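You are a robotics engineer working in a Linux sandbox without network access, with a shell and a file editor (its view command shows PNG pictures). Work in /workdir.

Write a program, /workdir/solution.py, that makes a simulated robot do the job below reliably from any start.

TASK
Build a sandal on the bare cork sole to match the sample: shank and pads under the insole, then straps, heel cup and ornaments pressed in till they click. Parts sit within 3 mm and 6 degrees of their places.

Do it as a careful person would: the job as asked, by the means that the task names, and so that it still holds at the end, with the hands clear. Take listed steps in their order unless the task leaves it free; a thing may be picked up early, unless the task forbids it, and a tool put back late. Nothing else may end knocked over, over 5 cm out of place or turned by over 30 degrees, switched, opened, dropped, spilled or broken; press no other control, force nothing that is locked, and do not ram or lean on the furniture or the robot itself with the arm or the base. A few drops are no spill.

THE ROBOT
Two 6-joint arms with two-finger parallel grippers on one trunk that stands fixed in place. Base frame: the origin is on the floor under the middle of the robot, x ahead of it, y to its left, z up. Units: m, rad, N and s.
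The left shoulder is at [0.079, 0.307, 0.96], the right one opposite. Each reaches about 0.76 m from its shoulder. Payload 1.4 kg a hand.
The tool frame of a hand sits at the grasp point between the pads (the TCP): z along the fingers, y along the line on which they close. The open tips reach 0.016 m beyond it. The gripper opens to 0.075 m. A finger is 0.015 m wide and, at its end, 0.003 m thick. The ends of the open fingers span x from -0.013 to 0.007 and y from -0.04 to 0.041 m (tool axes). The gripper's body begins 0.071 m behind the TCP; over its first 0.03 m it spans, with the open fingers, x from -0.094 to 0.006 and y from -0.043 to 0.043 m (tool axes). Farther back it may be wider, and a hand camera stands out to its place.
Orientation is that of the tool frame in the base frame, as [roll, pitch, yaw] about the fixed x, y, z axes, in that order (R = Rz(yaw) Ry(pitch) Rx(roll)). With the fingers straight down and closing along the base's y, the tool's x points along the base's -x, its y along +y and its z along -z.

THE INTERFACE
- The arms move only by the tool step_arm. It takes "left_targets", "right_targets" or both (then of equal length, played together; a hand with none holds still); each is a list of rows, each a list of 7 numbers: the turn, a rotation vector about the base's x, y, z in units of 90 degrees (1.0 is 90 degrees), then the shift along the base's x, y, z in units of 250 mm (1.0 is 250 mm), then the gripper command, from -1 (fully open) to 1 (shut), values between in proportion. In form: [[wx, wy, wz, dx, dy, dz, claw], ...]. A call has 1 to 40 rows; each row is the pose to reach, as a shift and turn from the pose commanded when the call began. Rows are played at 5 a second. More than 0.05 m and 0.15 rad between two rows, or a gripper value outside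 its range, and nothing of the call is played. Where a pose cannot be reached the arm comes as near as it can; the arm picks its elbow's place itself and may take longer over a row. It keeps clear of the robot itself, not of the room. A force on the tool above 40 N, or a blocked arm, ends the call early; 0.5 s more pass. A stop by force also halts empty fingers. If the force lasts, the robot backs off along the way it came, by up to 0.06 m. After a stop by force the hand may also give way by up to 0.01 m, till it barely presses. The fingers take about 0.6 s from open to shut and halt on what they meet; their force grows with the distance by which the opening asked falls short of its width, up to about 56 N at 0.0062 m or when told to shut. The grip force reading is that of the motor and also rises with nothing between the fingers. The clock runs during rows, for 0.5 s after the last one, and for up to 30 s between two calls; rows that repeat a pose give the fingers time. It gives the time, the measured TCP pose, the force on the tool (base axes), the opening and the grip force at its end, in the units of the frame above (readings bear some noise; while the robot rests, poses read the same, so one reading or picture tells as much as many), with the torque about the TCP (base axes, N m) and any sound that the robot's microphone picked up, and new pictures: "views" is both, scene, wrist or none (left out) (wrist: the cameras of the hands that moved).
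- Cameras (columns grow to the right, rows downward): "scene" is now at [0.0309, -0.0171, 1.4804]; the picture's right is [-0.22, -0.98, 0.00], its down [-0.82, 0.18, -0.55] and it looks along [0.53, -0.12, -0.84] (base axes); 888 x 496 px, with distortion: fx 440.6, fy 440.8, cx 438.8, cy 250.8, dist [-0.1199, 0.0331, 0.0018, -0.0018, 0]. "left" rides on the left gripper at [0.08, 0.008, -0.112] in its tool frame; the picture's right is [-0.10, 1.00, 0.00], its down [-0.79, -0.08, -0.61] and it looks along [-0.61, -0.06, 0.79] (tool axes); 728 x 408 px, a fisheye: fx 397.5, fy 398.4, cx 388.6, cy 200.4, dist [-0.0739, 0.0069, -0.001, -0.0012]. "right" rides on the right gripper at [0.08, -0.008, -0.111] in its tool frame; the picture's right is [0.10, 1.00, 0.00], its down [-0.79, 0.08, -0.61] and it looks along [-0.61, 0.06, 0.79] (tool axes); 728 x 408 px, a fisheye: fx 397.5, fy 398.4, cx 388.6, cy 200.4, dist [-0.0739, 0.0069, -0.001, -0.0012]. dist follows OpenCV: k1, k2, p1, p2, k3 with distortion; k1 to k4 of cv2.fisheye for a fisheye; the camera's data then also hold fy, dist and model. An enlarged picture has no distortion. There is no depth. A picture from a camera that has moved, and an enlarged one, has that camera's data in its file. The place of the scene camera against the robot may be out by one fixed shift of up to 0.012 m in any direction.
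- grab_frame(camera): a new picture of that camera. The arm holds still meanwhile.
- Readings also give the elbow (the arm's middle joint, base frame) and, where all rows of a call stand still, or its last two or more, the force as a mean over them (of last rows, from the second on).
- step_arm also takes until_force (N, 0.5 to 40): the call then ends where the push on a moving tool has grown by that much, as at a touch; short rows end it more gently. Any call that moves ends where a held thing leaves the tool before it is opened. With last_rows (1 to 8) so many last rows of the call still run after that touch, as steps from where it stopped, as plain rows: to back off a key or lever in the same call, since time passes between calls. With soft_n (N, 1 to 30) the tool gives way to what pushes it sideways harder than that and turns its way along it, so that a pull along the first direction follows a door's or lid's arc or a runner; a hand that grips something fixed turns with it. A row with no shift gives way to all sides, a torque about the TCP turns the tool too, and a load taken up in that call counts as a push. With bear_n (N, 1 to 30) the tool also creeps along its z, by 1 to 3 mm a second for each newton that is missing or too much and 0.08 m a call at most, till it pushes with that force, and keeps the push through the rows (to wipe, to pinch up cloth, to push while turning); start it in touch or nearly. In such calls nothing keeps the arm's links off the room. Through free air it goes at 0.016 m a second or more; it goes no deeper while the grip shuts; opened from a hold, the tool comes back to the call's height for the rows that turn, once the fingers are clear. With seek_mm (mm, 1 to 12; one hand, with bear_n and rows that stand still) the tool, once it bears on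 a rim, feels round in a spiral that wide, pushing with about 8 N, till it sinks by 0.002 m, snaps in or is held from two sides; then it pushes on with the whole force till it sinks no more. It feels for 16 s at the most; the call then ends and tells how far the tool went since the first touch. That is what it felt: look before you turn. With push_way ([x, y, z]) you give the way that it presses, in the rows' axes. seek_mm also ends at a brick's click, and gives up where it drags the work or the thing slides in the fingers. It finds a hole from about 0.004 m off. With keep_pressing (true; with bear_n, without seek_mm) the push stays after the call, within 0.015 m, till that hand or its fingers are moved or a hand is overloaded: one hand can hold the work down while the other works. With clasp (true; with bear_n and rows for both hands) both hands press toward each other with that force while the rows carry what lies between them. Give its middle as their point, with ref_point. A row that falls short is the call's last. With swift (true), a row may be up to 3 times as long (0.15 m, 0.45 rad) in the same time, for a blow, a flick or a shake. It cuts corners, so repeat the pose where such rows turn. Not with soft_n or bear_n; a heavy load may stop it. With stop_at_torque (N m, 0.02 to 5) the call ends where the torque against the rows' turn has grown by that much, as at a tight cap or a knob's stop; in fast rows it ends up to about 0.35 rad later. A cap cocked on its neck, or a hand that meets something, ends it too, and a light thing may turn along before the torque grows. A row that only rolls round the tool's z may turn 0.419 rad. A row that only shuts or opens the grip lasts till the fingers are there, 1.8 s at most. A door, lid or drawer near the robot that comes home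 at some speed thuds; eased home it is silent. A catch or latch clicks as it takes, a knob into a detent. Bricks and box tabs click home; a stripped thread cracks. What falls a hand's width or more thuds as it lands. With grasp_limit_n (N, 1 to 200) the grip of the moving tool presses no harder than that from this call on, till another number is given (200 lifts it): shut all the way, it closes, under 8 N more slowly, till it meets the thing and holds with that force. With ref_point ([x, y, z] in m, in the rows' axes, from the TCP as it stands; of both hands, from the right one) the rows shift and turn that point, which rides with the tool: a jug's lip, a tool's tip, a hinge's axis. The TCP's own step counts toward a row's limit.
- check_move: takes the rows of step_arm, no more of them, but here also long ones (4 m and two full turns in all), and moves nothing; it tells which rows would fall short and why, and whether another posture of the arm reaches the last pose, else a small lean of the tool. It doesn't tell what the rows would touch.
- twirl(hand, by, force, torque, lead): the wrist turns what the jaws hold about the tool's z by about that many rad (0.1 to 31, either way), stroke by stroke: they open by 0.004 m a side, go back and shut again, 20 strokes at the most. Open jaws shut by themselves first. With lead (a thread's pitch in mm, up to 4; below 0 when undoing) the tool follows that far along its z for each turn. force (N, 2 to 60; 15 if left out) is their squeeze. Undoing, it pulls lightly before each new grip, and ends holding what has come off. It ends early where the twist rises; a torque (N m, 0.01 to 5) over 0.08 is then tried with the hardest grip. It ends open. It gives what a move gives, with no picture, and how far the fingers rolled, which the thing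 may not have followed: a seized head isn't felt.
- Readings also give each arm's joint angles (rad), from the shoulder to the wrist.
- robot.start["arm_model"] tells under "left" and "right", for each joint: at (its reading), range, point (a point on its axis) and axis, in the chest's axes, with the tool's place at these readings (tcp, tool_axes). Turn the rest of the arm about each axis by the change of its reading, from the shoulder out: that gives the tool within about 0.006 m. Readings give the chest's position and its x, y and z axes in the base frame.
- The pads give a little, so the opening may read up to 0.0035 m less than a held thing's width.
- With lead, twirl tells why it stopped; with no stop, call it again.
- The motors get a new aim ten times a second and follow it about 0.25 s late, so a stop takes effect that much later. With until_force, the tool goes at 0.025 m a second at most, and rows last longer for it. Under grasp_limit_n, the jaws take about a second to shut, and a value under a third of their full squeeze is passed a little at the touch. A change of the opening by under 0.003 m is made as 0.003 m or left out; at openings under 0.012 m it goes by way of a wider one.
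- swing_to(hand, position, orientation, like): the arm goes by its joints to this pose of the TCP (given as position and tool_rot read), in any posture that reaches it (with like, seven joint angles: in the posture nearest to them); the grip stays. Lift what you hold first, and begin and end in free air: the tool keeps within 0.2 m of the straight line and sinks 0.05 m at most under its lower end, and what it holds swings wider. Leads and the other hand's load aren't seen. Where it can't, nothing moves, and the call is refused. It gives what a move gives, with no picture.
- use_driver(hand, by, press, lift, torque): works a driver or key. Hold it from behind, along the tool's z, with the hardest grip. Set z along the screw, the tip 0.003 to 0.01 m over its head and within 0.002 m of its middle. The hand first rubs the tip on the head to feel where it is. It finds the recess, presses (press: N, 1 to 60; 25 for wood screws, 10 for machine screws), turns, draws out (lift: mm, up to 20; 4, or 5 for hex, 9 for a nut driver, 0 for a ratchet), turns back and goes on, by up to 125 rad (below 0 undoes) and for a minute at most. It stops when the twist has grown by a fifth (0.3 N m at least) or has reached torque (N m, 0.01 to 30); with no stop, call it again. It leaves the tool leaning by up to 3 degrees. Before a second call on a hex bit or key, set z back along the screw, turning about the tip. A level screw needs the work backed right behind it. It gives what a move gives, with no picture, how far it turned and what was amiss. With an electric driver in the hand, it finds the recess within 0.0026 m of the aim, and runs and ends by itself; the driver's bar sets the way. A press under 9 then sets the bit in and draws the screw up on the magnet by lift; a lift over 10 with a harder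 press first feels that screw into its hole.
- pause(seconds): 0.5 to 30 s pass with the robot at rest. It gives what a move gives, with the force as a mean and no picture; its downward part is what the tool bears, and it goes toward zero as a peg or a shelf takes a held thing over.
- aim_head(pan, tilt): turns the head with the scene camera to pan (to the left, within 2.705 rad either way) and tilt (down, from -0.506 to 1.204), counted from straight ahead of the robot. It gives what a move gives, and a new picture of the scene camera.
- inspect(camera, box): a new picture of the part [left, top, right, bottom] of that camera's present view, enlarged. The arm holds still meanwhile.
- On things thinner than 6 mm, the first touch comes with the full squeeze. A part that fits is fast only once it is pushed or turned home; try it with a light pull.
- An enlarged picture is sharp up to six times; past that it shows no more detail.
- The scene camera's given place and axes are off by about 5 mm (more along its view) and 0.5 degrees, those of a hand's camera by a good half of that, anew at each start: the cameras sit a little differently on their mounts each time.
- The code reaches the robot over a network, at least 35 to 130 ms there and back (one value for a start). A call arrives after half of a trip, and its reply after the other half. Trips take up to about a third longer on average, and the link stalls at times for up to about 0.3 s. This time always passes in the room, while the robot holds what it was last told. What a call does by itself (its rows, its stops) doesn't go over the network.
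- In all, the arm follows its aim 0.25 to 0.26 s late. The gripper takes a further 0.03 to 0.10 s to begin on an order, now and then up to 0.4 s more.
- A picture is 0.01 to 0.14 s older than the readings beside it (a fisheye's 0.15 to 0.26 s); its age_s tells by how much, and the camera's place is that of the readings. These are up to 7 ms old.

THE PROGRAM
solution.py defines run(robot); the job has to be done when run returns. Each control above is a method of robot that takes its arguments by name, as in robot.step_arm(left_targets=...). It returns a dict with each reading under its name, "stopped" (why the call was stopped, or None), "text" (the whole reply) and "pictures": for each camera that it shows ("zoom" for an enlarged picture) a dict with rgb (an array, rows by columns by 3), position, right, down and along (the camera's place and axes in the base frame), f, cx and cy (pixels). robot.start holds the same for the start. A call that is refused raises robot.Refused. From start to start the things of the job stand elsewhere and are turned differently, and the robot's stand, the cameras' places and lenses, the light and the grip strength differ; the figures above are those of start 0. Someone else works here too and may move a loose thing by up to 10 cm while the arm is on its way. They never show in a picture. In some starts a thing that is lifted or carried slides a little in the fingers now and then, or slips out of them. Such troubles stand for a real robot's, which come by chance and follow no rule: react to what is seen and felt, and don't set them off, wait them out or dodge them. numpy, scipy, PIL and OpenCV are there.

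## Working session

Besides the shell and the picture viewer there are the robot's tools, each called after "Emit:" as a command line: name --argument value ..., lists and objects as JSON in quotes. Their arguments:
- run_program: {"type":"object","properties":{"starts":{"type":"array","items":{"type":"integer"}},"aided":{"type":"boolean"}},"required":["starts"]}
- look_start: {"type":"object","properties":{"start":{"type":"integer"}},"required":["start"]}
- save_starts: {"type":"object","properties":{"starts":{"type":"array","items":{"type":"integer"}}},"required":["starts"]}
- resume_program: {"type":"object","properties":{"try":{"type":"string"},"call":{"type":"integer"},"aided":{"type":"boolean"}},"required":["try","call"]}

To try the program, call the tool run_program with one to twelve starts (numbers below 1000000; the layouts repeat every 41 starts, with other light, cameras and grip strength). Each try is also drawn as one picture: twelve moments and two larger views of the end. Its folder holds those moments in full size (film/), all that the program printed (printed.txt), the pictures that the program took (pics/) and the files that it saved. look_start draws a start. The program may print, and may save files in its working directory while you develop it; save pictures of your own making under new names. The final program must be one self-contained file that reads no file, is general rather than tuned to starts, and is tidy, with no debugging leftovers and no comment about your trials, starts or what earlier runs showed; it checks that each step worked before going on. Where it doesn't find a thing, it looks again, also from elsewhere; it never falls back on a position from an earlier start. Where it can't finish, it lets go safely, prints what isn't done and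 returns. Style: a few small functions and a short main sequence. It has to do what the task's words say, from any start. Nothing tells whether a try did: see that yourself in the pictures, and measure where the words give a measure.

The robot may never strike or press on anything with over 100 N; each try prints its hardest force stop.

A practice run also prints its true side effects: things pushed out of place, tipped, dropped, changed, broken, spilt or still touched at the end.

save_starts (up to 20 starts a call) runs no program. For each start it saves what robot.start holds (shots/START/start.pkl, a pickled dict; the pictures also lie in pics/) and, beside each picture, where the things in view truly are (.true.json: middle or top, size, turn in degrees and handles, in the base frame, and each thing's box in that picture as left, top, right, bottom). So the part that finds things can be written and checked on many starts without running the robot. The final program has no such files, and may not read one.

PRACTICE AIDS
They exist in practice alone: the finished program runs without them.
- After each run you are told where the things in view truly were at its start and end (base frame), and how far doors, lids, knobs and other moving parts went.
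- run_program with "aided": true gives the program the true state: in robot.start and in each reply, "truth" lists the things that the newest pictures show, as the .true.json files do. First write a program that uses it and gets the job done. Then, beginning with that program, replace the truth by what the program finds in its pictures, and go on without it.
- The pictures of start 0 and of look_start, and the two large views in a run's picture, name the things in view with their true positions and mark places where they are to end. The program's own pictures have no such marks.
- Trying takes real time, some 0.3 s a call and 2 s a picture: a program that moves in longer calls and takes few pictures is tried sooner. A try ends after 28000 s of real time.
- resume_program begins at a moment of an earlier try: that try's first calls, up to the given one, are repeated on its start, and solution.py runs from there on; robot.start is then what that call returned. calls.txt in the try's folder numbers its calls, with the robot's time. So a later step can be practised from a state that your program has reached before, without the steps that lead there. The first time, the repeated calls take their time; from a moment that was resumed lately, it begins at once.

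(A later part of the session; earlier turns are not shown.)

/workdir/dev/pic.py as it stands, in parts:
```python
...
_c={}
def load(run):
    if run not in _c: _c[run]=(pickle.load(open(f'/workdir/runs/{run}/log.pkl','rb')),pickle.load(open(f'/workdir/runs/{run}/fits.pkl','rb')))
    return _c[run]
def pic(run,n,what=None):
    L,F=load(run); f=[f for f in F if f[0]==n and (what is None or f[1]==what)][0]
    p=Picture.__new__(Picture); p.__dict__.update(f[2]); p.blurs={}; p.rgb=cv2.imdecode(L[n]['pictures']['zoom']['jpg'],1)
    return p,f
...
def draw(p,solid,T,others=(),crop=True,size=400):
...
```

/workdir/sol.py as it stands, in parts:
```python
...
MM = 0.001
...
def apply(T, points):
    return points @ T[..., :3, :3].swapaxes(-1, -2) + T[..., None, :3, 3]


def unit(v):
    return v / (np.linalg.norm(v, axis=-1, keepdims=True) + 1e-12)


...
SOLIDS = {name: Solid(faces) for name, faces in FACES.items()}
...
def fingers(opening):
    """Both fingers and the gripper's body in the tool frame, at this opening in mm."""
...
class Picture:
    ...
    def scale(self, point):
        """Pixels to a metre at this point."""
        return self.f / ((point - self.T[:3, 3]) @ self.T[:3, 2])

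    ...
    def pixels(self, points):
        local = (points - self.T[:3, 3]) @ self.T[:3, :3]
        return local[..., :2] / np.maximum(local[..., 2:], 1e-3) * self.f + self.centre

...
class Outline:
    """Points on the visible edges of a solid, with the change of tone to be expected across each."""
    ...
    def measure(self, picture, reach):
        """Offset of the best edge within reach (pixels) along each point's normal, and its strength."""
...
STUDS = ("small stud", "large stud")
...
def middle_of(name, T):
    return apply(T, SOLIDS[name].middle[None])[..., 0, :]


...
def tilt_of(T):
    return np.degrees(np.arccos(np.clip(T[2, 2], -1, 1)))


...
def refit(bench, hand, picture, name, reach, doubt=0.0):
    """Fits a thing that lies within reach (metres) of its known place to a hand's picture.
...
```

```bash
cd /workdir; cat src/85_fit.py src/90_main.py; cat full.sh sum.sh t.sh build.py
```

```text
# ---------------------------------------------------------------- fitting the parts

DEPTHS = {**dict.fromkeys(SEATS, TAB), **{name: pocket[3] for name, pocket in POCKETS.items()}, "insole": TOP - FLOOR, **PINS}
SEARCH = [(0, 0), (0, 0), (1.3, 0), (-1.3, 0), (0, 0), (2.6, 0), (-2.6, 0), (0, 1.2), (0, -1.2), (0, 0), (3.9, 0), (-3.9, 0)]
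RANGE_DOUBTS = {"insole": 0.0007, "shank": 0.002}
FORCES = (12, 19, 24, 28, 32, 35)
SHOULDER, WRIST_JOINTS = np.array([0, 1, 0, 0, 0, 0]), np.array([0, 0, 0, 1, 1, 1])


def look_at_seat(bench, hand, name):
    T = bench.poses["sole"] @ SEATS[name]
    around = np.array(list(itertools.product((-0.05, 0.05), (-0.05, 0.05), (0.005,))))
    return hand.look(np.r_[apply(T, np.r_[around, few(SOLIDS[name].points)]), hand.tool[None, :3, 3]])


def sight_seat(bench, hand, picture, name):
    """Measures the sole in a picture, unless the held part hides it, and gives the pose in which the part belongs."""
    T, solid, others = bench.poses["sole"], bench.solid("sole"), bench.in_view(hand, "sole")
    prior = belief(T, T @ SEATS[name], [0.004, 0.004, 0.002, 0.01, 0.01, 0.02])
    fit = best_fit((Fit([(picture, others)], solid, T, prior, reaches(picture, T @ SEATS[name], first),
                        swung(picture, solid, T, reach, others[-2:]), 1500)
                    for reach, first in ((0.01, 4), (0.003, 8), (0.02, 4))), 0.8)
    trace("sole", hand, picture, solid, fit, T, others)
    if fit.quality > 0.45:
        bench.poses["sole"] = fit.T
    elif fit.seen > 60:
        bench.strayed.add("sole")
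        raise Trouble("the sole is not where it was")
    if name not in CARRIERS:
        return bench.poses["sole"] @ SEATS[name]
    T, solid = bench.poses["sole"] @ SEATS[CARRIERS[name]], CLOSE_UP[CARRIERS[name]]
    others.append((sandal(tuple(part for part in bench.built if part != CARRIERS[name])), bench.poses["sole"]))
    fit = Fit([(picture, others)], solid, T, [0.0004] * 3 + [0.015, 0.005, 0.01], reaches(picture, T, 2))
    trace("carrier", hand, picture, solid, fit, T, others)
    return fit.T @ inv(SEATS[CARRIERS[name]]) @ SEATS[name]


def sight_held(bench, hand):
    """Measures the held part and its seat in one picture."""
    picture = look_at_seat(bench, hand, hand.held)
    check_hold(bench, hand, picture)
    return sight_seat(bench, hand, picture, hand.held)


def span_of(name):
    return 0 if name in ROUND else 0.007 if name == "buckle" else 0.8 * SOLIDS[name].high[:2].max()


def miss_of(name, off):
    """The farthest sideways shift of a part's mating points, for this gap between two poses."""
    return np.hypot(*off[:2]) + span_of(name) * abs(off[5])


def mouth_of(hand, seat_pose):
    """The pose at which the held part, or else the fingertips, come down on the rim of its place."""
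    below = max(0, -apply(inv(hand.hold), tips(hand.width))[:, 2].min())
    return raised(seat_pose, DEPTHS[hand.held] * MM + below)


def line_up(bench, hand, twin, aside):
    """Aims the held part with the wrist, so that the shoulder alone will lower it into its place.
    Gives the pose at the mouth of that, and the turn of the joints for each metre of rise."""
    name = hand.held
    for tries in range(12):
        mouth = shift(aside) @ mouth_of(hand, sight_held(bench, hand) @ twin)
        joints, T = hand.joints, hand.tool @ hand.hold
        J, off = hand.jacobian(joints, T[:3, 3]), gap(mouth, T)
        weights = np.array([1, 1, 1, 0.01, 0.01, span_of(name) + 0.005])
        step = np.linalg.lstsq(J * (SHOULDER + WRIST_JOINTS) * weights[:, None], off * weights, rcond=None)[0]
        tilt, miss = np.hypot(*(off - J @ step)[3:5]), miss_of(name, off - J[:, 1] * off[2] / J[2, 1])
        trace("aim", off * [1e3, 1e3, 1e3, 57, 57, 57], f"miss {miss * 1e3:.1f} tilt {tilt * 57:.1f}")
        ready = -off[2] < 8 * MM and tilt * (span_of(name) + 0.03) < (1.2 + 0.15 * tries) * MM
        if ready and miss < (0.6 + 0.1 * tries) * MM:
            return mouth, SHOULDER / J[2, 1]
        if ready and -step[1] * J[2, 1] > 1.5 * MM and -off[2] > 1 * MM:
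            hand.go(joints + step * WRIST_JOINTS)
        else:
            hand.go(hand.inverse(mouth @ inv(hand.hold))[0] + SHOULDER * 4.5 * MM / J[2, 1], pace=0.01)
    raise Trouble(f"the {name} cannot be lined up")


def set_in(bench, hand, twin):
    """Lowers the held part into the mouth of its place. While it lands beside that, tries along and across the line of sight."""
    name = hand.held
    bench.travel(hand, hand.inverse(raised(mouth_of(hand, bench.poses["sole"] @ SEATS[name] @ twin), 0.012) @ inv(hand.hold))[0])
    sight, higher = unit((hand.tool @ hand.hold - hand.tool @ hand.mount)[:3, 3] * [1, 1, 0]), 0
    for tries, (along, across) in enumerate(SEARCH):
        aside = (along * sight + across * np.cross(UP, sight)) * MM * (name not in INLAYS)
        mouth, rise = line_up(bench, hand, twin, aside + higher * UP)
        level_with = hand.joints + rise * gap(mouth, hand.tool @ hand.hold)[2]
        hand.go(level_with - 3.5 * MM * rise, pace=0.002, free=False)
        if name not in INLAYS:
            trace("landed", gap(hand.tool @ hand.hold, mouth) * [1e3, 1e3, 1e3, 57, 57, 57])
            hand.push(raised(mouth, -0.002) @ inv(hand.hold), mouth[:3, 3], -5 * UP)
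        mouth = mouth_of(hand, sight_seat(bench, hand, look_at_seat(bench, hand, name), name) @ twin)
        off = gap(mouth, hand.tool @ hand.hold)
        trace("down", -off * [1e3, 1e3, 1e3, 57, 57, 57])
        if off[2] > min(1.6, 0.35 * DEPTHS[name]) * MM or name in INLAYS and miss_of(name, off) < (0.9 + 0.1 * tries) * MM:
            return mouth
        higher = np.clip(-off[2] - 0.5 * MM, 0, 4 * MM)
        hand.push(hand.tool, mouth[:3, 3], 0 * UP, 1)
        hand.go(level_with + (4.5 * MM + higher) * rise, pace=0.004)
    raise Trouble(f"the {name} does not go in")


def bear_down(hand, tool, point, forces):
    """Presses on a point, harder and harder until there is a click."""
    before = len(hand.rig.clicks)
    for force in forces:
        hand.push(tool, point, -force * UP, 3)
        trace("pressed", force, gap(hand.tool, tool) * [1e3, 1e3, 1e3, 57, 57, 57], hand.reading("ft_force"), sum(hand.rig.clicks[before:]))
        if hand.rig.clicked(before):
            break
    hand.push(tool, point, -2 * UP, 3)


def tipped(name, T):
    """Poses of an inlay that has caught on one side of its hollow."""
    rise = DEPTHS[name] * MM / 2
    for way in turn(2, np.arange(8) * np.pi / 4)[:, 0]:
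        slope = 3 * rise / np.ptp(apply(T, SOLIDS[name].points) @ way)
        yield nudged(T, np.r_[0.002 * way + rise * UP, slope * np.cross(way, UP)])


def sight_part(bench, hand, name, guess, twin):
    """Measures a part that was left in its place: gives its pose and its seat. Its range from the camera is in some doubt."""
    guess, picture = inv(bench.poses["sole"]) @ guess, look_at_seat(bench, hand, name)
    bench.poses[name] = bench.poses["sole"] @ SEATS[name]
    seat_pose, solid, others = sight_seat(bench, hand, picture, name) @ twin, SOLIDS[name], bench.in_view(hand, name)

    def fitted(T, spread):
        prior = belief(T, T, spread * np.r_[1, 1, 1, 1 / solid.high[[1, 0]], 1 / solid.radius])
        return Fit([(picture, others)], solid, T, prior, reaches(picture, T, 2.5))

    fit = fitted(seat_pose, 0.0005)
    if fit.quality < (0.95 if name == "shank" else 0.85):
        guesses = [seat_pose, bench.poses["sole"] @ guess, *(tipped(name, seat_pose) if name in INLAYS else ())]
        trace("home", fit.quality)
        fit = max(fit, *(fitted(T, 0.002) for T in guesses), key=lambda f: f.quality + 0.08 * (f is fit))
    trace("part " + name, hand, picture, solid, fit, seat_pose, others)
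    if doubtful(name, fit, 0.5):
        raise Trouble(f"the {name} is not at its place")
    ray, doubt = unit(fit.T[:3, 3] - picture.T[:3, 3]), RANGE_DOUBTS.get(name, 0.005)
    bench.poses[name] = shift(ray * np.clip((seat_pose - fit.T)[:3, 3] @ ray, -doubt, doubt)) @ fit.T
    return bench.poses[name], seat_pose


def fingertip_at(bench, hand, name, point, edge):
    """The best pose of the closed hand for pressing down on a point, so many mm toward the lower edge of its end."""
    turns = [turn(2, yaw) @ turn(1, np.pi + lean) for yaw in np.radians(range(0, 360, 15)) for lean in np.radians(range(-45, 46, 5))]
    tools = np.array([pose(R, point - R @ [-edge * MM * np.clip(5 * R[2, 0], -1, 1), 0, 17.2 * MM]) for R in turns])
    costs = posture_costs(hand, bench.room(name), raised(tools, 0.012), 0) + 2 * np.abs(tools[:, 2, 0])
    costs += 0.5 * np.abs(hand.inverse(tools)[0] - hand.joints).max(1)
    if np.isinf(costs.min()):
        raise Trouble("there is no room for a fingertip")
    return tools[costs.argmin()]


def press_home(bench, hand, name):
    """Presses on the top of a part with the closed fingertips."""
    point = top_of(name, bench.poses["sole"] @ SEATS[name])
    tool, hand.opening = shift(-point) @ fingertip_at(bench, hand, name, point, 4.5), 0
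    bench.travel(hand, hand.inverse(shift(point + 0.014 * UP) @ tool)[0])
    point = top_of(name, sight_seat(bench, hand, look_at_seat(bench, hand, name), name))
    tool = shift(point) @ tool
    hand.reach(raised(tool, 0.006))
    trace("over", gap(hand.tool, tool) * 1e3, tool[2, :3])
    hand.reach(raised(tool, -0.002), free=False)
    bear_down(hand, tool, point, FORCES)
    hand.reach(raised(tool, 0.01), raised(tool, 0.025))


def stroke(bench, hand, name, T, seat_pose):
    """Presses on an inlay with the closed fingertips and draws it toward its place."""
    top, way = top_of(name, T), ((seat_pose - T)[:3, 3] + 0.01 * T[:3, 2]) * [1, 1, 0]
    back, tool = hand.joints, fingertip_at(bench, hand, name, top, 7.7)
    hand.grip(0)
    hand.reach(raised(tool, 0.02), raised(tool, 0.006))
    hand.reach(raised(tool, -0.003), free=False)
    start = hand.tool
    for drag in (0.8, 1.3, 1.7, 2.1):
        hand.push(shift(way - 0.002 * UP) @ start, top, drag * unit(way) - 2.5 * UP, 1)
        trace("stroke", drag, (hand.tool - start)[:3, 3] * 1e3)
        if (hand.tool - start)[:3, 3] @ unit(way) > np.linalg.norm(way) + 1.5 * MM:
            break
    hand.push(hand.tool, top, -6 * UP)
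    hand.push(hand.tool, top, 0 * UP, 1)
    hand.go(hand.inverse(raised(hand.tool, 0.012))[0], back, pace=0.02)


def fit_in(bench, hand, twin):
    """Puts the held part into its place, and sees that it sits there and, unless it is an inlay, has clicked."""
    name, before = hand.held, len(bench.rig.clicks)
    try:
        mouth = set_in(bench, hand, twin)
        if name in UPPERS and not bench.rig.clicked(before):
            hand.grip(0, grasp_limit_n=30 if name in ARCHES else 45)
            middle = mouth @ seat(0, CUP_MIDDLE if name == "heel cup" else 0, 0)
            bear_down(hand, raised(mouth, -DEPTHS[name] * MM) @ inv(hand.hold), middle[:3, 3], FORCES[:5])
    except Trouble:
        if not bench.rig.clicked(before):
            raise
    T = let_go(hand)
    for tries in range(7 if name in INLAYS else 5):
        if name not in INLAYS and bench.rig.clicked(before):
            return
        T, seat_pose = sight_part(bench, hand, name, T, twin)
        trace("unseated", unseated(name, T, seat_pose) * 1e3)
        if name in INLAYS and unseated(name, T, seat_pose) < (1.8 + 0.1 * tries) * MM:
            return
        if name in INLAYS:
            stroke(bench, hand, name, T, seat_pose)
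        elif unseated(name, T, seat_pose) < 0.008 and name != "heel cup" and tries < 4:
            press_home(bench, hand, name)
        else:
            break
    raise Trouble(f"the {name} does not sit right")


def install(bench, name):
    """Takes a part to its place, by way of the table if it has to be turned or handed over."""
    plan = Plan(bench.hands, name, bench.poses[name], bench.poses["sole"] @ SEATS[name], bench.room(name))
    for _ in range(5):
        hand = pick(bench, name, plan)
        goal, seated = plan.goal(hand, hand.grasp, inv(hand.hold))
        if seated:
            fit_in(bench, hand, inv(plan.seats[0]) @ goal)
            bench.built += (name,)
            bench.poses.pop(name, None)
            trace("built", name)
            return
        put_down(bench, hand, goal)
    raise Trouble(f"the {name} cannot be brought to its place")


# ---------------------------------------------------------------- the job

def locate(bench, name, near=None, overall=True):
    """Finds a thing: close to where it was last, then from the head, then all over the table with the hands' cameras."""
    if near is not None and name not in bench.poses:
        scan(bench, np.r_[np.clip(near[:2, 3], bench.table[0] + 0.05, bench.table[1] - 0.05), TABLE_Z])
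    if overall and name not in bench.poses:
        survey(bench)
    grid = [np.r_[bench.table[0] + (x, y), TABLE_Z] for y in np.linspace(0.14, 1.06, 6) for x in (0.1, 0.3)]
    neighbour = bench.poses.get(SUPPORTS.get(name, ("stand",))[0]) if near is None else near
    for spot in sorted(grid, key=lambda spot: 0 if neighbour is None else np.linalg.norm(spot - neighbour[:3, 3])):
        if name not in bench.poses:
            scan(bench, spot)
    if name not in bench.poses:
        raise Missing(f"the {name} is nowhere to be seen")


def build(bench, name):
    """Installs one part, and starts on it afresh after any mishap."""
    last = None
    for hand in bench.hands:
        hand.tried, hand.failed = [], []
    for tries in range(10):
        try:
            locate(bench, name, last, overall=tries % 3 != 2)
            if "sole" in bench.strayed:
                survey(bench)
                bench.strayed.remove("sole")
            return install(bench, name)
        except MISHAPS as trouble:
            print(f"{name}: {trouble}")
            trace("TROUBLE", trouble)
            if isinstance(trouble, Missing) and tries > 1:
                break
        for hand in bench.hands:
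            hand.tried, hand.failed = [], [*hand.failed, *hand.tried]
            if hand.held:
                put_back(bench, hand)
        last = bench.poses.pop(name, last)
        bench.strayed.add(name)
    raise Trouble(f"the {name} could not be fitted")


def secure(bench):
    """Presses the ornaments, and their straps with them, once more if a part was heard to come loose."""
    for name, hand in itertools.product(CARRIERS, bench.hands):
        if sum(bench.rig.clicks) < len(UPPERS) + len(CARRIERS):
            with contextlib.suppress(Trouble):
                press_home(bench, hand, name)
    if sum(bench.rig.clicks) < len(UPPERS) + len(CARRIERS):
        print("A part came loose again and could not be pressed home.")


def prepare(bench):
    """Learns where the table and all things are, and where the hands truly are."""
    for hand in bench.hands:
        hand.synchronise()
    survey(bench)
    locate(bench, "sole")
    calibrate(bench)
    for name in wanted(bench):
        with contextlib.suppress(Trouble):
            locate(bench, name, overall=False)


def run(robot):
    bench = Bench(robot)
    try:
        prepare(bench)
        for name in SEATS:
            build(bench, name)
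        secure(bench)
    except MISHAPS as trouble:
        print(f"Stopped: {trouble}. Not fitted: {', '.join(loose(bench))}.")
    for hand in bench.hands:
        with contextlib.suppress(*MISHAPS):
            bench.park(hand)
cd /workdir; python3 build.py; cat > solution.py <<'F'
import sys; sys.path[:0]=['/workdir','/workdir/dev']
from harness import full
def run(robot): full(robot)
F
#!/bin/bash
# summary of runs with prefix $1
for d in /workdir/runs/$1*; do echo "== $(basename $d) $(grep -h WALL $d/trace.txt) built $(grep -c BUILT $d/trace.txt) landings $(grep -c '] down' $d/trace.txt) picks $(grep -c gripped $d/trace.txt) strokes $(grep -c 'stroke 0.8' $d/trace.txt)"; grep -h -E "TROUBLE" $d/trace.txt | cut -c1-110 | head -${2:-8}; grep -h -E "\] END" $d/trace.txt | python3 -c "
import sys,re
for l in sys.stdin:
    m=re.search(r'END (.*) TRUE \[(.*)\] yaw (.*) tilt (.*)',l)
    if not m: print('   ?',l.strip()); continue
    v=[float(x) for x in m[2].split()]
    if sum(x*x for x in v)**.5>2.6 or float(m[4])>3 or abs(float(m[3]))>3 and 'stud' not in m[1] and m[1]!='heel pad': print('   OFF',m[1],v,m[3],m[4],end=';')
print()"; done
#!/bin/bash
# t.sh RUNDIR a b [exclude-regex]: trace lines of calls a..b
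sed -E 's/ +/ /g; s/\[ /[/g; s/\. / /g; s/\.\]/]/g; s/-0 /0 /g' /workdir/runs/$1/trace.txt | awk -F'[][]' -v a=$2 -v b=$3 '$2>=a && $2<=b' | grep -v -E "^\[[0-9]+\] (${4:-ZZZ})" | cut -c1-135
import glob,sys
fs=sorted(glob.glob('/workdir/src/*.py'))
s=''.join(open(f).read() for f in fs)
open('/workdir/sol.py','w').write(s)
if len(sys.argv)>1: open('/workdir/solution.py','w').write(s)
```

```bash
cd /workdir; sed -n 86,122p src/60_plan.py; cat dev/harness.py | head -150; cat dev/pic.py; cat dev/fs.py
```

```text
                normal = R @ np.linalg.svd(held - held.mean(0), full_matrices=False)[2][2]
                axis = normal * np.sign(normal @ y)
        low, high = held[:, 1].min(), held[:, 1].max()
        if pinch is not None:
            off = abs(apply(self.T, held[held[:, 1] > high - 0.3] * MM)[:, 1].mean() / MM - pinch)
            if off > 2:
                return
        self.T, self.away = self.T @ shift(0, (low + high) / 2 * MM, 0), unit(-z - 2 * ahead) @ R
        if held[:, 2].min() > -50 and (high - low < 8.5 or not wall):
            self.width, self.opening = high - low, round(min(OPEN, high - low + 2 * spare))

    def entries(self, askew):
        """Poses of the tool in which to shut the fingers: a thin part turns into line when it is pinched askew."""
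        angles = np.array([-0.42, -0.21, 0.21, 0.42]) * min(1, 10 / self.width)
        turns = np.r_[turn(0, angles), turn(2, angles)] if askew else np.eye(3)[None]
        return self.T @ shift(0, 0, 0.013) @ pose(turns) @ shift(0, 0, -0.013)

    def between(self, name, reach):
        """Points of the part (mm, tool frame) that lie in the fingers' way."""
        x, y, z = points = apply(inv(self.T), SOLIDS[name].skin[0]).T / MM
        rings = np.array(FINGER_RINGS)
        back, outer = (np.interp(-z, -rings[:, 0], rings[:, k]) for k in (2, 4))
        return points.T[(z < 17) & (x < 7.5) & (x > np.minimum(back, -7.5)) & (np.abs(y) < reach / 2 + outer)]


def strap_grasps(name):
    """From above by the edges; by the wall while it lies on an edge; and by a leg, aslant, to stand it up."""
    (line, normals), edge = arch_of(name), SLOTS[name][3] / 2 + 3
    yield from (dict(centre=(0, 0, line[:, 1].max() - 5), axis=(0, 1, 0), lean=lean, spare=4) for lean in LEANS)
    legs = [(0, z, slant) for z in (11, 13, 17, 24, 32) for slant in (-45, 43, 47, 51, 53) if z < 0.5 * line[:, 1].max()]
    walls = [(i, line[i, 1], slant) for i in np.linspace(1, len(line) // 2, 5).astype(int) for slant in range(-45, 46, 15)]
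    for (i, z, slant), side in itertools.product(legs + walls, (1, -1)):
        yield dict(centre=(line[i, 0], side * (edge - (edge / 2 - 3 if slant > 30 else 9)), z), lean=side * slant, wall=True,
                   axis=(normals[i, 0], 0, normals[i, 1]), ahead=np.array([0, -side, 0]), spare=6, final=False)


def cup_grasps(_):
import sys,time,pickle,os; sys.path[:0]=['/workdir','/workdir/dev']
import sol
from sol import *
from logrig import Logged
np.set_printoptions(precision=1,suppress=True,linewidth=200)
U=np.array([1e3]*3+[57.3]*3)
class H:
    def __init__(s,robot):
        s.R=Logged(robot); s.out=open('trace.txt','w'); s.fits=[]; s.t0=time.time(); sol.trace=s.trace; s.bench=None; s.current=None
    def say(s,*a):
        with np.printoptions(precision=1,suppress=True): print(f'[{len(s.R.log)-1}]',*a,flush=True,file=s.out)
    def trace(s,what,*a):
        if a and isinstance(a[0],Hand) and len(a)>3 and isinstance(a[3],Fit):
            hand,p,solid,fit,T=a[:5]; others=a[5] if len(a)>5 else ()
            o=Outline(p,solid,fit.T,others,700); im=(255*(p.rgb/255.)**.7).astype(np.uint8)
            if len(o.points):
                off,pw=o.measure(p,3)
                for x,u,b in zip(o.pixels,off,pw): cv2.circle(im,tuple((x*16).astype(int)),16,(0,255,0) if abs(u)<1.5 and b>.3 else (255,0,255),-1,cv2.LINE_AA,4)
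            n=len(s.R.log)-1; cv2.imwrite(f'f{n:04d}_{what.replace(" ","_")}.jpg',im[...,::-1])
            s.fits.append((n,what,{k:v for k,v in p.__dict__.items() if k not in('rgb','blurs')},fit.T,T,hand.tool,hand.width)); pickle.dump(s.fits,open('fits.pkl','wb'))
            s.say(what,hand.side[0],f'q {fit.quality:.2f} n {fit.seen}',gap(fit.T,T)*U)
        elif what=='built': s.say('BUILT',*a,s.true_seat(a[0])); s.check(a[0])
        elif what in('touch','down','aim','pressed'): s.say(what,*a,s.true_seat(s.current,what!='pressed'))
        elif what=='gripped': s.current=a[0]; s.say(what,*a)
        else: s.say(what,*a)
    def true_seat(s,name,mouth=False):
        from tf import TRUE
        tr=s.truth()
        if 'cork sole' not in tr: return ''
        k=[x for kk,x in tr.items() if kk.startswith(TRUE.get(name,name))]
        if not k: return ''
        S=lying('sole',0,*tr['cork sole']['centre'][:2],np.radians(tr['cork sole']['yaw']))
        return f"TRUE {((np.array(k[0]['centre'])-middle_of(name,S@SEATS[name]))*1e3-UP*DEPTHS[name]*mouth).round(1)} yaw {(k[0]['yaw']-tr['cork sole']['yaw']+90)%180-90} tilt {k[0]['tilt']}"
    def check(s,tag=''):
        b=s.bench; st=dict(table=b.table,poses=b.poses,built=b.built,correction=b.correction,strayed=b.strayed,hands=[{k:v for k,v in h.__dict__.items() if k!='rig'} for h in b.hands])
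        n=len(s.R.log)-1; pickle.dump(st,open(f'state{n}.pkl','wb')); s.say('CHECKPOINT',tag,'t',b.rig.readings['time_s'],'wall',round(time.time()-s.t0))
    def restore(s,path):
        st=pickle.load(open(path,'rb')); b=s.bench=Bench.__new__(Bench); b.rig=Rig(s.R); b.hands=[]
        for d in st.pop('hands'):
            h=Hand.__new__(Hand); h.__dict__.update(dict(tried=[],failed=[],hold=None),**d); h.rig=b.rig; b.hands.append(h)
        b.strayed=set(); b.__dict__.update(st); return b
    def truth(s):
        d={}
        for e in s.R.log:
            for t in e.get('truth') or []: d[t['name']]=t
        return d
    def compare(s):
        from tf import TRUE
        np.set_printoptions(precision=1)
        tr=s.truth(); out=[]
        for n,T in s.bench.poses.items():
            k=[x for kk,x in tr.items() if kk.startswith(TRUE.get(n,n))]
            if k: out.append(f"{n[:6]} {(middle_of(n,T)-k[0]['centre'])*1e3}")
        s.say(' '.join(out))

def full(robot):
    h=H(robot); B=sol.Bench
    def bench(r): h.bench=B(r); return h.bench
    sol.Bench=bench; cal=sol.calibrate
    def calibrate(b): cal(b); h.compare(); h.check('calibrated')
    sol.calibrate=calibrate
    try: sol.run(h.R)
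    finally:
        for n in SEATS: h.say('END',n,h.true_seat(n))
        h.say('WALL',round(time.time()-h.t0),'MB',__import__('resource').getrusage(0).ru_maxrss//1024); h.R.save()
import sys,pickle,glob; sys.path[:0]=['/workdir','/workdir/dev']
from sol import *
np.set_printoptions(precision=2,suppress=True,linewidth=200)
_c={}
def load(run):
    if run not in _c: _c[run]=(pickle.load(open(f'/workdir/runs/{run}/log.pkl','rb')),pickle.load(open(f'/workdir/runs/{run}/fits.pkl','rb')))
    return _c[run]
def pic(run,n,what=None):
    L,F=load(run); f=[f for f in F if f[0]==n and (what is None or f[1]==what)][0]
    p=Picture.__new__(Picture); p.__dict__.update(f[2]); p.blurs={}; p.rgb=cv2.imdecode(L[n]['pictures']['zoom']['jpg'],1)
    return p,f
def state(run,n):
    k=max(k for k in (int(s.split('state')[-1][:-4]) for s in glob.glob(f'/workdir/runs/{run}/state*.pkl')) if k<=n)
    return pickle.load(open(f'/workdir/runs/{run}/state{k}.pkl','rb'))
def draw(p,solid,T,others=(),crop=True,size=400):
    o=Outline(p,solid,T,others,700); im=(255*(p.rgb/255.)**.7).astype(np.uint8)
    px=p.pixels(apply(T,solid.points)); c=(px.min(0)+px.max(0))/2; r=np.ptp(px,axis=0).max()*.65; s=size/2/r
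    im=cv2.warpAffine(im,np.array([[s,0,size/2-s*c[0]],[0,s,size/2-s*c[1]]]),(size,size),flags=cv2.INTER_CUBIC)
    if len(o.points):
        off,pw=o.measure(p,3)
        for x,u,b,pl in zip(o.pixels,off,pw,o.plain): cv2.circle(im,tuple((((x-c)*s+size/2)*16).astype(int)),16,(0,255,0) if abs(u)<1.5 and b>.3 else (0,128,255) if pl else (255,0,255),-1,cv2.LINE_AA,4)
    return im[...,::-1]
from pic import *
ims=[]
for run,n in (('060_start28',492),('060_start28',499),('060_start24',462),('060_start29',464)):
    p,f=pic(run,n,'small stud'); name='small stud'; known=f[4]; solid=SOLIDS[name]; own=[(fingers(round(f[6],1)),f[5])]; eye=p.T[:3,3]; reach=.025
    L=load(run)[0]; t=[t for t in L[n]['truth'] if t['name'].startswith('small')][0]
    print(run,n,'known',middle_of(name,known)*1e3,'tilt',tilt_of(known).round(),'true',t['centre'],'scale',p.scale(known[:3,3])/1e3,'range',np.linalg.norm(known[:3,3]-eye))
    row=[]
    for far in (1,.96,1.04):
        T=known; height=.002; weights,o=np.array([reach,reach,2*height])**-2,middle_of(name,T)
        ray=middle_of(name,swung(p,solid,T,reach,own))-eye
        start=shift(eye+far*ray*((weights*ray)@(o-eye))/((weights*ray)@ray)-o)@T
        fit=Fit([(p,own)],solid,T,belief(T,shift(o),[.01,.01,height,.012,.012,.1]),reaches(p,T,3.5),start)
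        print('  ',far,round(fit.quality,2),middle_of(name,start)*1e3,middle_of(name,fit.T)*1e3)
        if far==1: row.append(draw(p,solid,start,own,size=250))
        row.append(draw(p,solid,fit.T,own,size=250))
    ims.append(np.hstack(row))
cv2.imwrite('/workdir/v/m.png',np.vstack(ims))
```

```bash
cd /workdir; grep -h -E "\] (small stud|evenness)" runs/060_*/trace.txt | cut -c1-90 | head -90; cd dev; python3 fs.py
```

```text
[234] small stud r q 0.00 n 0 [0. 0. 0. 0. 0. 0.]
[333] small stud r q 0.92 n 367 [-10.    7.   -1.2  -0.    0.   -0.5]
[387] small stud r q 0.72 n 372 [ 4.5 -0.9 -0.7  0.  -0.  -0.1]
[432] evenness 0.918932527693857 0.943720930232558 21.68460607528686
[432] small stud r q 0.92 n 366 [-0.3 -0.6 -3.   0.   0.1 -0.9]
[434] evenness 0.9539877300613497 0.9536832818703131 23.512972593307513
[434] small stud r q 0.95 n 363 [-0.2 -0.3  0.2 -0.2 -0.1  0.8]
[507] evenness 0.8342612419700215 0.711864406779661 26.930556297302232
[509] evenness 0.9639278557114228 0.7647191518159261 31.689397096633897
[286] small stud r q 0.83 n 339 [-3.9  4.1 -1.1  0.1  0.   0.3]
[342] small stud r q 0.72 n 367 [-3.1 -3.6 -0.8  0.   0.   0.4]
[468] evenness 0.9623430962343096 0.9478841870824054 17.12526917457584
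[468] small stud r q 0.96 n 355 [ 5.6  0.3 -3.4  0.1  0.2 -0.2]
[470] evenness 0.9502285424073136 0.9567328918322295 22.213029861450195
[470] small stud r q 0.95 n 367 [-1.2 -0.7  1.3 -0.1 -0.1 -0.2]
[540] evenness 0.9908536585365854 0.7774172615184944 19.712263345718384
[542] evenness 0.9596064215432419 0.7335593220338982 26.970863342285156
[61] small stud r q 0.72 n 393 [ 1.  -1.1 -0.4  0.  -0.  -0. ]
[190] small stud r q 0.46 n 321 [-1.2 -0.8 -0.3 -0.   0.  -0.2]
[250] small stud r q 0.00 n 0 [0. 0. 0. 0. 0. 0.]
[267] small stud r q 0.45 n 343 [-2.8  0.4 -0.7  0.1 -0.  -0.4]
[286] small stud r q 0.58 n 353 [-3.2  0.6 -0.3  0.   0.   0. ]
[413] small stud r q 0.00 n 17 [ 0.1  0.1  0.  -0.  -0.   0. ]
[462] evenness 0.6509580528223717 0.8917018284106891 15.31674861907959
[462] small stud r q 0.89 n 369 [   3.9   -2.7   12.7 -179.3    0.6    9.8]
[466] evenness 0.9394347240915208 0.9734422880490298 29.653174877166744
[466] small stud r q 0.94 n 411 [  3.    5.   -1.3 -16.3 -44.6 143.2]
[476] evenness 0.9620253164556963 0.9648876404494384 31.697108745574944
[476] small stud r q 0.96 n 403 [-2.5  3.7 -5.  26.9 -6.4  2.1]
[478] evenness 0.9529512403763902 0.9146919431279622 35.36293745040893
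[478] small stud r q 0.95 n 412 [ 0.2  0.8  0.7  2.8 -2.2 -0.2]
[544] evenness 0.9452762003097573 0.7359293193717278 31.651701927185027
[546] evenness 0.9382550335570471 0.7704269899841857 32.526688575744636
[340] small stud r q 0.94 n 375 [-0.5  3.5 -2.6 -0.1  0.1  0.1]
[392] small stud r q 0.88 n 371 [-5.6 -5.3 -1.1 -0.   0.  -0.9]
[458] small stud r q 0.78 n 364 [ 0.3 -0.4 -0.5 -0.1  0.   0.4]
[509] evenness 0.9106786427145709 0.9119758216849264 15.153846740722665
[509] small stud r q 0.91 n 384 [ 2.7  0.8 -4.7  0.  -0.1 -0.2]
[511] evenness 0.9572901325478644 0.9217533797623925 15.578571557998643
[511] small stud r q 0.96 n 381 [-2.   2.5  1.5  0.6  0.8 -0.3]
[588] evenness 0.958223162347964 0.7679133170220201 35.5135154724121
[590] evenness 0.9717129387113672 0.7429989365473235 39.21906471252443
[170] small stud l q 0.57 n 343 [ 1.7 -4.4  0.4  0.  -0.  -0.1]
[240] small stud l q 0.84 n 350 [ 3.  -9.3 -0.  -0.3 -0.   0.1]
[289] small stud r q 0.00 n 0 [ 0. -0.  0.  0.  0.  0.]
[386] evenness 0.9627170582226763 0.964520367936925 15.551929473876935
[386] small stud l q 0.96 n 374 [ 1.6  1.6 -3.1 -0.  -0.   0.4]
[388] evenness 0.946687370600414 0.9531180893409997 18.829241991043098
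[388] small stud l q 0.95 n 366 [-1.8  2.1  3.8 -0.2 -0.2 -0.7]
[477] evenness 0.9466067864271458 0.7370413511939429 14.37818288803101
[479] evenness 0.9520295202952029 0.747741935483871 19.288599491119385
[331] small stud r q 0.00 n 0 [0. 0. 0. 0. 0. 0.]
[349] small stud r q 0.70 n 305 [-10.9   6.6  -0.8   0.    0.1  -0.1]
[492] evenness 0.9256694367497692 0.939686771076308 31.63943886756897
[492] small stud r q 0.93 n 411 [  2.6   5.7  -2.4 -11.1 -46.1 141.7]
[499] evenness 0.9443696724988785 0.9687818120122158 30.299954414367658
[499] small stud r q 0.94 n 411 [  2.3   9.4  -2.6 -14.4 -46.  143.5]
[501] evenness 0.9522663457681507 0.44459881903438697 28.747403621673584
[501] small stud r q 0.95 n 369 [   0.3    5.8   -0.2   13.2   45.6 -144.1]
[504] evenness 0.9622348680807035 0.9392999556933984 23.736494779586792
[504] small stud r q 0.96 n 367 [ -3.3 -12.3  -1.3   0.1   0.3   0. ]
[506] evenness 0.951417004048583 0.9328918322295806 20.832076072692885
[506] small stud r q 0.95 n 365 [-0.3  0.   0.1  0.1  0.1 -0.2]
[580] evenness 0.9619842373667131 0.755830693924561 22.260824441909776
[582] evenness 0.9623411978221418 0.7542420814479636 23.73512744903563
[584] evenness 0.9469107551487413 0.7479988959425891 24.990115165710456
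[256] small stud r q 0.60 n 344 [ 0.6  1.8 -2.8  0.3  0.1  0.9]
[274] small stud r q 0.94 n 373 [ 1.8 -0.7 -4.9  0.   0.2  0.8]
[371] small stud r q 0.95 n 376 [-4.2 -1.1 -1.6  0.1 -0.   0. ]
[419] small stud r q 0.84 n 374 [ 1.1  0.5 -1.5  0.1  0.1  0.5]
[464] evenness 0.9436241610738255 0.9745091284877714 24.283995628356948
[464] small stud r q 0.94 n 408 [  4.8   5.3  -2.5 -18.3 -50.  140. ]
[468] evenness 0.9685438863521054 0.9571932921447482 22.91405200958252
[468] small stud r q 0.97 n 369 [ 2.2  5.4 -7.6 -1.9  1.7  0.8]
[470] evenness 0.963579604578564 0.9570661896243292 26.09220504760743
[470] small stud r q 0.96 n 365 [-1.1 -2.7  4.   0.6 -0.6  0. ]
[558] evenness 0.9578774617067832 0.7433751743375175 28.13845038414002
[560] evenness 0.9644970414201184 0.7263610315186245 30.719251632690447
[393] small stud r q 0.84 n 362 [-8.3 -0.1 -1.4 -0.   0.1 -0.6]
[408] small stud r q 0.90 n 367 [ 4.   1.  -1.4 -0.   0.1  0.7]
[437] small stud r q 0.00 n 0 [0. 0. 0. 0. 0. 0.]
[484] evenness 0.9415825809877856 0.9617582417582416 15.131268501281724
[484] small stud r q 0.94 n 353 [ 3.8  0.9 -3.1  0.   0.1 -0.1]
[486] evenness 0.8783715012722646 0.8688957325120987 19.816143512725827
[486] small stud r q 0.88 n 363 [-0.3  1.6  0.9  0.2 -0.3 -0.2]
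[488] evenness 0.8713924050632911 0.8774016468435499 18.850821256637573
[488] small stud r q 0.87 n 364 [-0.1 -0.1 -0.3  0.2 -0.1  1. ]
[509] evenness 0.7840729001584786 0.8017241379310346 25.563448667526245
[509] small stud r q 0.78 n 409 [ -0.9   7.8 -17.  150.9  32.3  -4.7]
[511] evenness 0.9345841784989858 0.854803963808703 27.382922172546387
060_start28 492 known [ 365.6  -377.6   747.23] tilt 0.0 true [0.368, -0.378, 0.747] scale 3.4997613657313806 range 0.23329544709321973
   1 0.61 [ 363.74 -377.98  747.21] [ 365.04 -377.17  746.11]
   0.96 0.61 [ 360.68 -382.03  754.72] [ 365.04 -377.18  746.12]
   1.04 0.61 [ 366.79 -373.94  739.7 ] [ 365.05 -377.16  746.08]
060_start28 499 known [ 366.02 -382.26  747.23] tilt 0.0 true [0.368, -0.378, 0.747] scale 3.5263082369625844 range 0.23417540711159848
   1 0.59 [ 363.94 -378.77  747.26] [ 364.64 -378.14  746.26]
   0.96 0.59 [ 360.67 -382.75  754.82] [ 364.64 -378.13  746.23]
   1.04 0.59 [ 367.22 -374.78  739.69] [ 364.63 -378.15  746.27]
060_start24 462 known [ 546.95 -238.04  747.23] tilt 0.0 true [0.547, -0.239, 0.747] scale 3.039764893213088 range 0.2355573055783972
   1 0.59 [ 547.23 -240.56  747.23] [ 548.4  -240.29  745.9 ]
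   0.96 0.59 [ 542.06 -240.88  754.82] [ 548.4  -240.28  745.9 ]
   1.04 0.58 [ 552.4  -240.23  739.65] [ 548.41 -240.28  745.89]
060_start29 464 known [ 455.66 -251.34  747.23] tilt 0.0 true [0.455, -0.251, 0.747] scale 3.4300737446102376 range 0.23625607722452982
   1 0.63 [ 454.68 -252.52  747.2 ] [ 456.22 -251.61  745.46]
   0.96 0.63 [ 450.71 -256.82  754.29] [ 456.21 -251.62  745.48]
   1.04 0.63 [ 458.64 -248.22  740.11] [ 456.21 -251.61  745.47]
```

View /workdir/v/m.png

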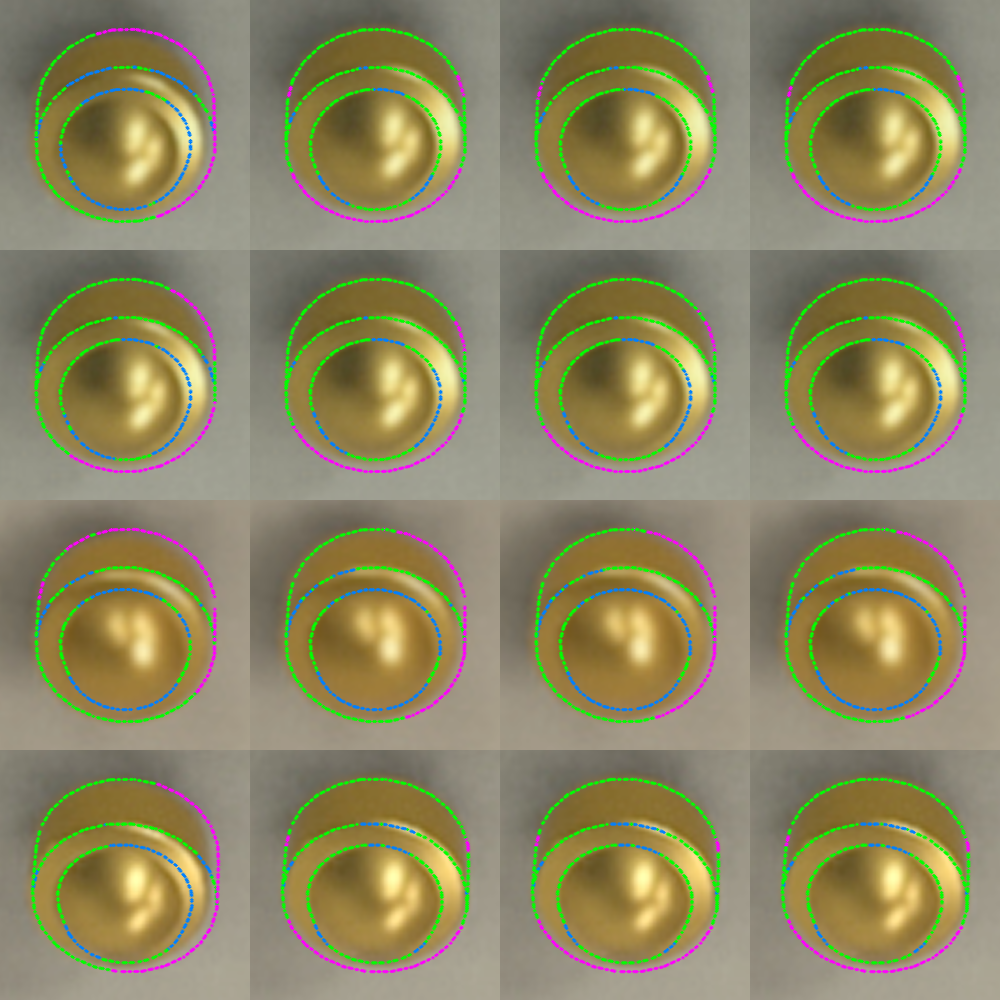

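```bash
cd /workdir/dev; cat > fs2.py <<'E'
from pic import *
import os,pic as P
ims=[]
for name in ('small stud','large stud'):
  print(name)
  for run in sorted(glob.glob('/workdir/runs/060_*')):
    run=os.path.basename(run); L,F=load(run)
    for f in F:
        if f[1] not in (name,): continue
        p,f=pic(run,f[0],f[1]); T=f[3]; solid=SOLIDS[name]; own=[(fingers(round(f[6],1)),f[5])]
        t=[t for t in L[f[0]].get('truth') or [] if t['name'].startswith(name[:5])]
        if not t or tilt_of(T)>5: continue
        sc=p.scale(T[:3,3])/1e3
        if sc<2.9: continue
        o=Outline(p,solid,T,own,900)
        if len(o.points)<200: continue
        off,pw=o.measure(p,5)
        sil=(o.on[0]!=o.on[1])&(pw>.3); out=np.where(o.on[0],1,-1)*off/sc
        z=o.points[:,2]*1e3; up=unit(p.pixels(apply(T,np.array([[0,0,.01]])))[0]-p.pixels(T[None,:3,3])[0]); nn=o.normal*np.where(o.on[0],1,-1)[:,None]; c=nn@up; s=nn@np.array([up[1],-up[0]])
        m=lambda k: np.median(out[sil&k]) if (sil&k).sum()>3 else np.nan
        view=np.degrees(np.arccos(-unit(T[:3,3]-p.T[:3,3])[2]))
        print(run,f[0],f'scale {sc:.1f} view {view:.0f} dz {(middle_of(name,T)[2]-t[0]["centre"][2])*1e3:.1f} sides {(m(s>.9)+m(s<-.9))/2:.2f} ends {(m(c>.8)+m(c<-.8))/2:.2f}')
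        if sc>9 and len(ims)<(4 if name[0]=='s' else 8): ims.append(draw(p,solid,T,own,size=330))
    P._c.clear()
cv2.imwrite('/workdir/v/m.png',np.vstack([np.hstack(ims[:4]),np.hstack(ims[4:8])]))
E
python3 fs2.py
```

```text
small stud
060_start2 432 scale 3.0 view 34 dz -2.7 sides -0.23 ends -0.15
060_start2 434 scale 11.3 view 40 dz -2.5 sides -0.00 ends 0.00
060_start23 468 scale 3.0 view 34 dz -3.1 sides -0.13 ends -0.10
060_start23 470 scale 11.7 view 38 dz -1.8 sides 0.01 ends 0.01
060_start25 509 scale 3.5 view 19 dz -4.5 sides -0.09 ends -0.11
060_start25 511 scale 12.0 view 20 dz -3.0 sides 0.00 ends 0.02
060_start26 240 scale 3.2 view 58 dz 0.2 sides -0.27 ends -0.10
060_start26 386 scale 3.5 view 33 dz -2.9 sides -0.10 ends 0.00
060_start26 388 scale 11.5 view 38 dz 0.9 sides -0.00 ends 0.01
060_start28 501 scale 11.2 view 83 dz -2.6 sides -0.02 ends -0.07
060_start28 504 scale 11.1 view 41 dz -3.8 sides 0.00 ends 0.01
060_start28 506 scale 11.6 view 39 dz -3.7 sides 0.03 ends 0.01
060_start29 256 scale 3.2 view 60 dz -2.6 sides -0.33 ends -0.30
060_start29 274 scale 3.4 view 34 dz -4.6 sides -0.18 ends -0.11
060_start29 468 scale 3.3 view 38 dz -7.4 sides -0.03 ends 0.00
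060_start29 470 scale 11.7 view 41 dz -3.3 sides -0.02 ends 0.02
060_start8 484 scale 2.9 view 35 dz -2.8 sides -0.16 ends -0.07
060_start8 486 scale 11.7 view 45 dz -1.9 sides -0.03 ends 0.00
060_start8 488 scale 11.5 view 45 dz -2.2 sides -0.02 ends -0.00
large stud
060_start2 237 scale 3.9 view 61 dz 0.2 sides -0.09 ends -0.04
060_start2 509 scale 10.9 view 3 dz -1.3 sides -0.07 ends 0.02
060_start23 542 scale 11.5 view 34 dz -1.4 sides 0.03 ends 0.00
060_start24 544 scale 3.3 view 27 dz -0.5 sides -0.07 ends -0.16
060_start24 546 scale 11.3 view 6 dz -1.0 sides 0.08 ends -0.18
060_start25 588 scale 3.1 view 32 dz -1.2 sides -0.27 ends -0.13
060_start25 590 scale 11.8 view 38 dz -1.8 sides 0.02 ends -0.03
060_start26 386 scale 4.1 view 25 dz 2.8 sides -0.09 ends -0.01
060_start26 477 scale 2.9 view 24 dz 2.5 sides 0.04 ends -0.09
060_start26 479 scale 11.1 view 29 dz 1.7 sides 0.02 ends 0.01
060_start28 580 scale 3.1 view 13 dz -1.5 sides 0.14 ends -0.19
060_start28 582 scale 10.9 view 8 dz -4.8 sides 0.03 ends 0.03
060_start28 584 scale 11.3 view 7 dz -4.6 sides 0.03 ends -0.00
060_start29 558 scale 2.9 view 38 dz 0.2 sides -0.16 ends -0.08
060_start29 560 scale 11.1 view 43 dz 0.0 sides 0.03 ends -0.02
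060_start8 588 scale 3.4 view 26 dz -0.5 sides 0.06 ends -0.05
060_start8 590 scale 11.2 view 31 dz -1.4 sides 0.01 ends -0.01
```

```bash
cd /workdir/dev; cat > fs3.py <<'E'
from pic import *
import os,pic as P,sol
class B:
    def __init__(s,poses,own): s.poses,s.own=poses,own
    def solid(s,n): return SOLIDS[n]
    def in_view(s,h,n): return s.own
for run in sorted(glob.glob('/workdir/runs/060_*')+glob.glob('/workdir/runs/059_*')+glob.glob('/workdir/runs/058_*')):
    run=os.path.basename(run)
    try: L,F=load(run)
    except Exception: continue
    for f in F:
        name=f[1]
        if name not in STUDS: continue
        p,f=pic(run,f[0],f[1]); known=f[4]; own=[(fingers(round(f[6],1)),f[5])]
        t=[t for t in L[f[0]].get('truth') or [] if t['name'].startswith(name[:5])]
        sc=p.scale(known[:3,3])/1e3
        if not t or not 2.8<sc<5 or np.linalg.norm(middle_of(name,known)[:2]-t[0]['centre'][:2])>.02: continue
        out=[]
        for least in (3,4,5):
            sol.reaches=lambda picture,T,first: np.maximum(np.geomspace(first,0.5,5)*MM*picture.scale(T[:3,3]),least)
            a=sol.refit(B({name:known},own),None,p,name,.025,0); 
            out.append(f'{a.quality:.2f}')
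        print(run,f[0],name[:5],'known tilt',tilt_of(known).round(),'true',t[0]['tilt'],*out)
    P._c.clear()
E
python3 fs3.py | awk '{ if ($NF<0.9 || $(NF-2)<0.8 || $8!=0) print }' | head -70
```

```text
058_start41 563 large known tilt 0.0 true 0 0.79 0.83 0.85
058_start45 592 large known tilt 0.0 true 0 0.51 0.58 0.64
058_start47 286 large known tilt 0.0 true 0 0.78 0.92 0.98
058_start47 396 small known tilt 0.0 true 0 0.60 0.71 0.88
058_start47 418 small known tilt 43.0 true 43 1.00 1.00 1.00
059_start15 462 small known tilt 0.0 true 0 0.59 0.68 0.87
059_start18 447 small known tilt 0.0 true 0 0.75 0.87 0.92
059_start19 634 large known tilt 32.0 true 0 0.62 0.65 0.68
060_start24 398 large known tilt 32.0 true 0 0.43 0.48 0.53
060_start24 462 small known tilt 0.0 true 0 0.59 0.74 0.93
060_start24 466 small known tilt 0.0 true 0 0.75 0.97 0.97
060_start24 476 small known tilt 43.0 true 0 0.53 0.63 0.84
060_start24 506 large known tilt 32.0 true 0 0.48 0.52 0.54
060_start24 544 large known tilt 32.0 true 0 0.55 0.56 0.58
060_start28 492 small known tilt 0.0 true 0 0.61 0.73 0.97
060_start28 499 small known tilt 0.0 true 0 0.59 0.70 0.90
060_start29 256 small known tilt 0.0 true 0 0.53 0.91 1.00
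060_start29 464 small known tilt 0.0 true 0 0.63 0.95 0.98
060_start29 468 small known tilt 0.0 true 0 0.61 0.75 0.93
060_start8 509 small known tilt 140.0 true 43 0.49 0.54 0.65
```

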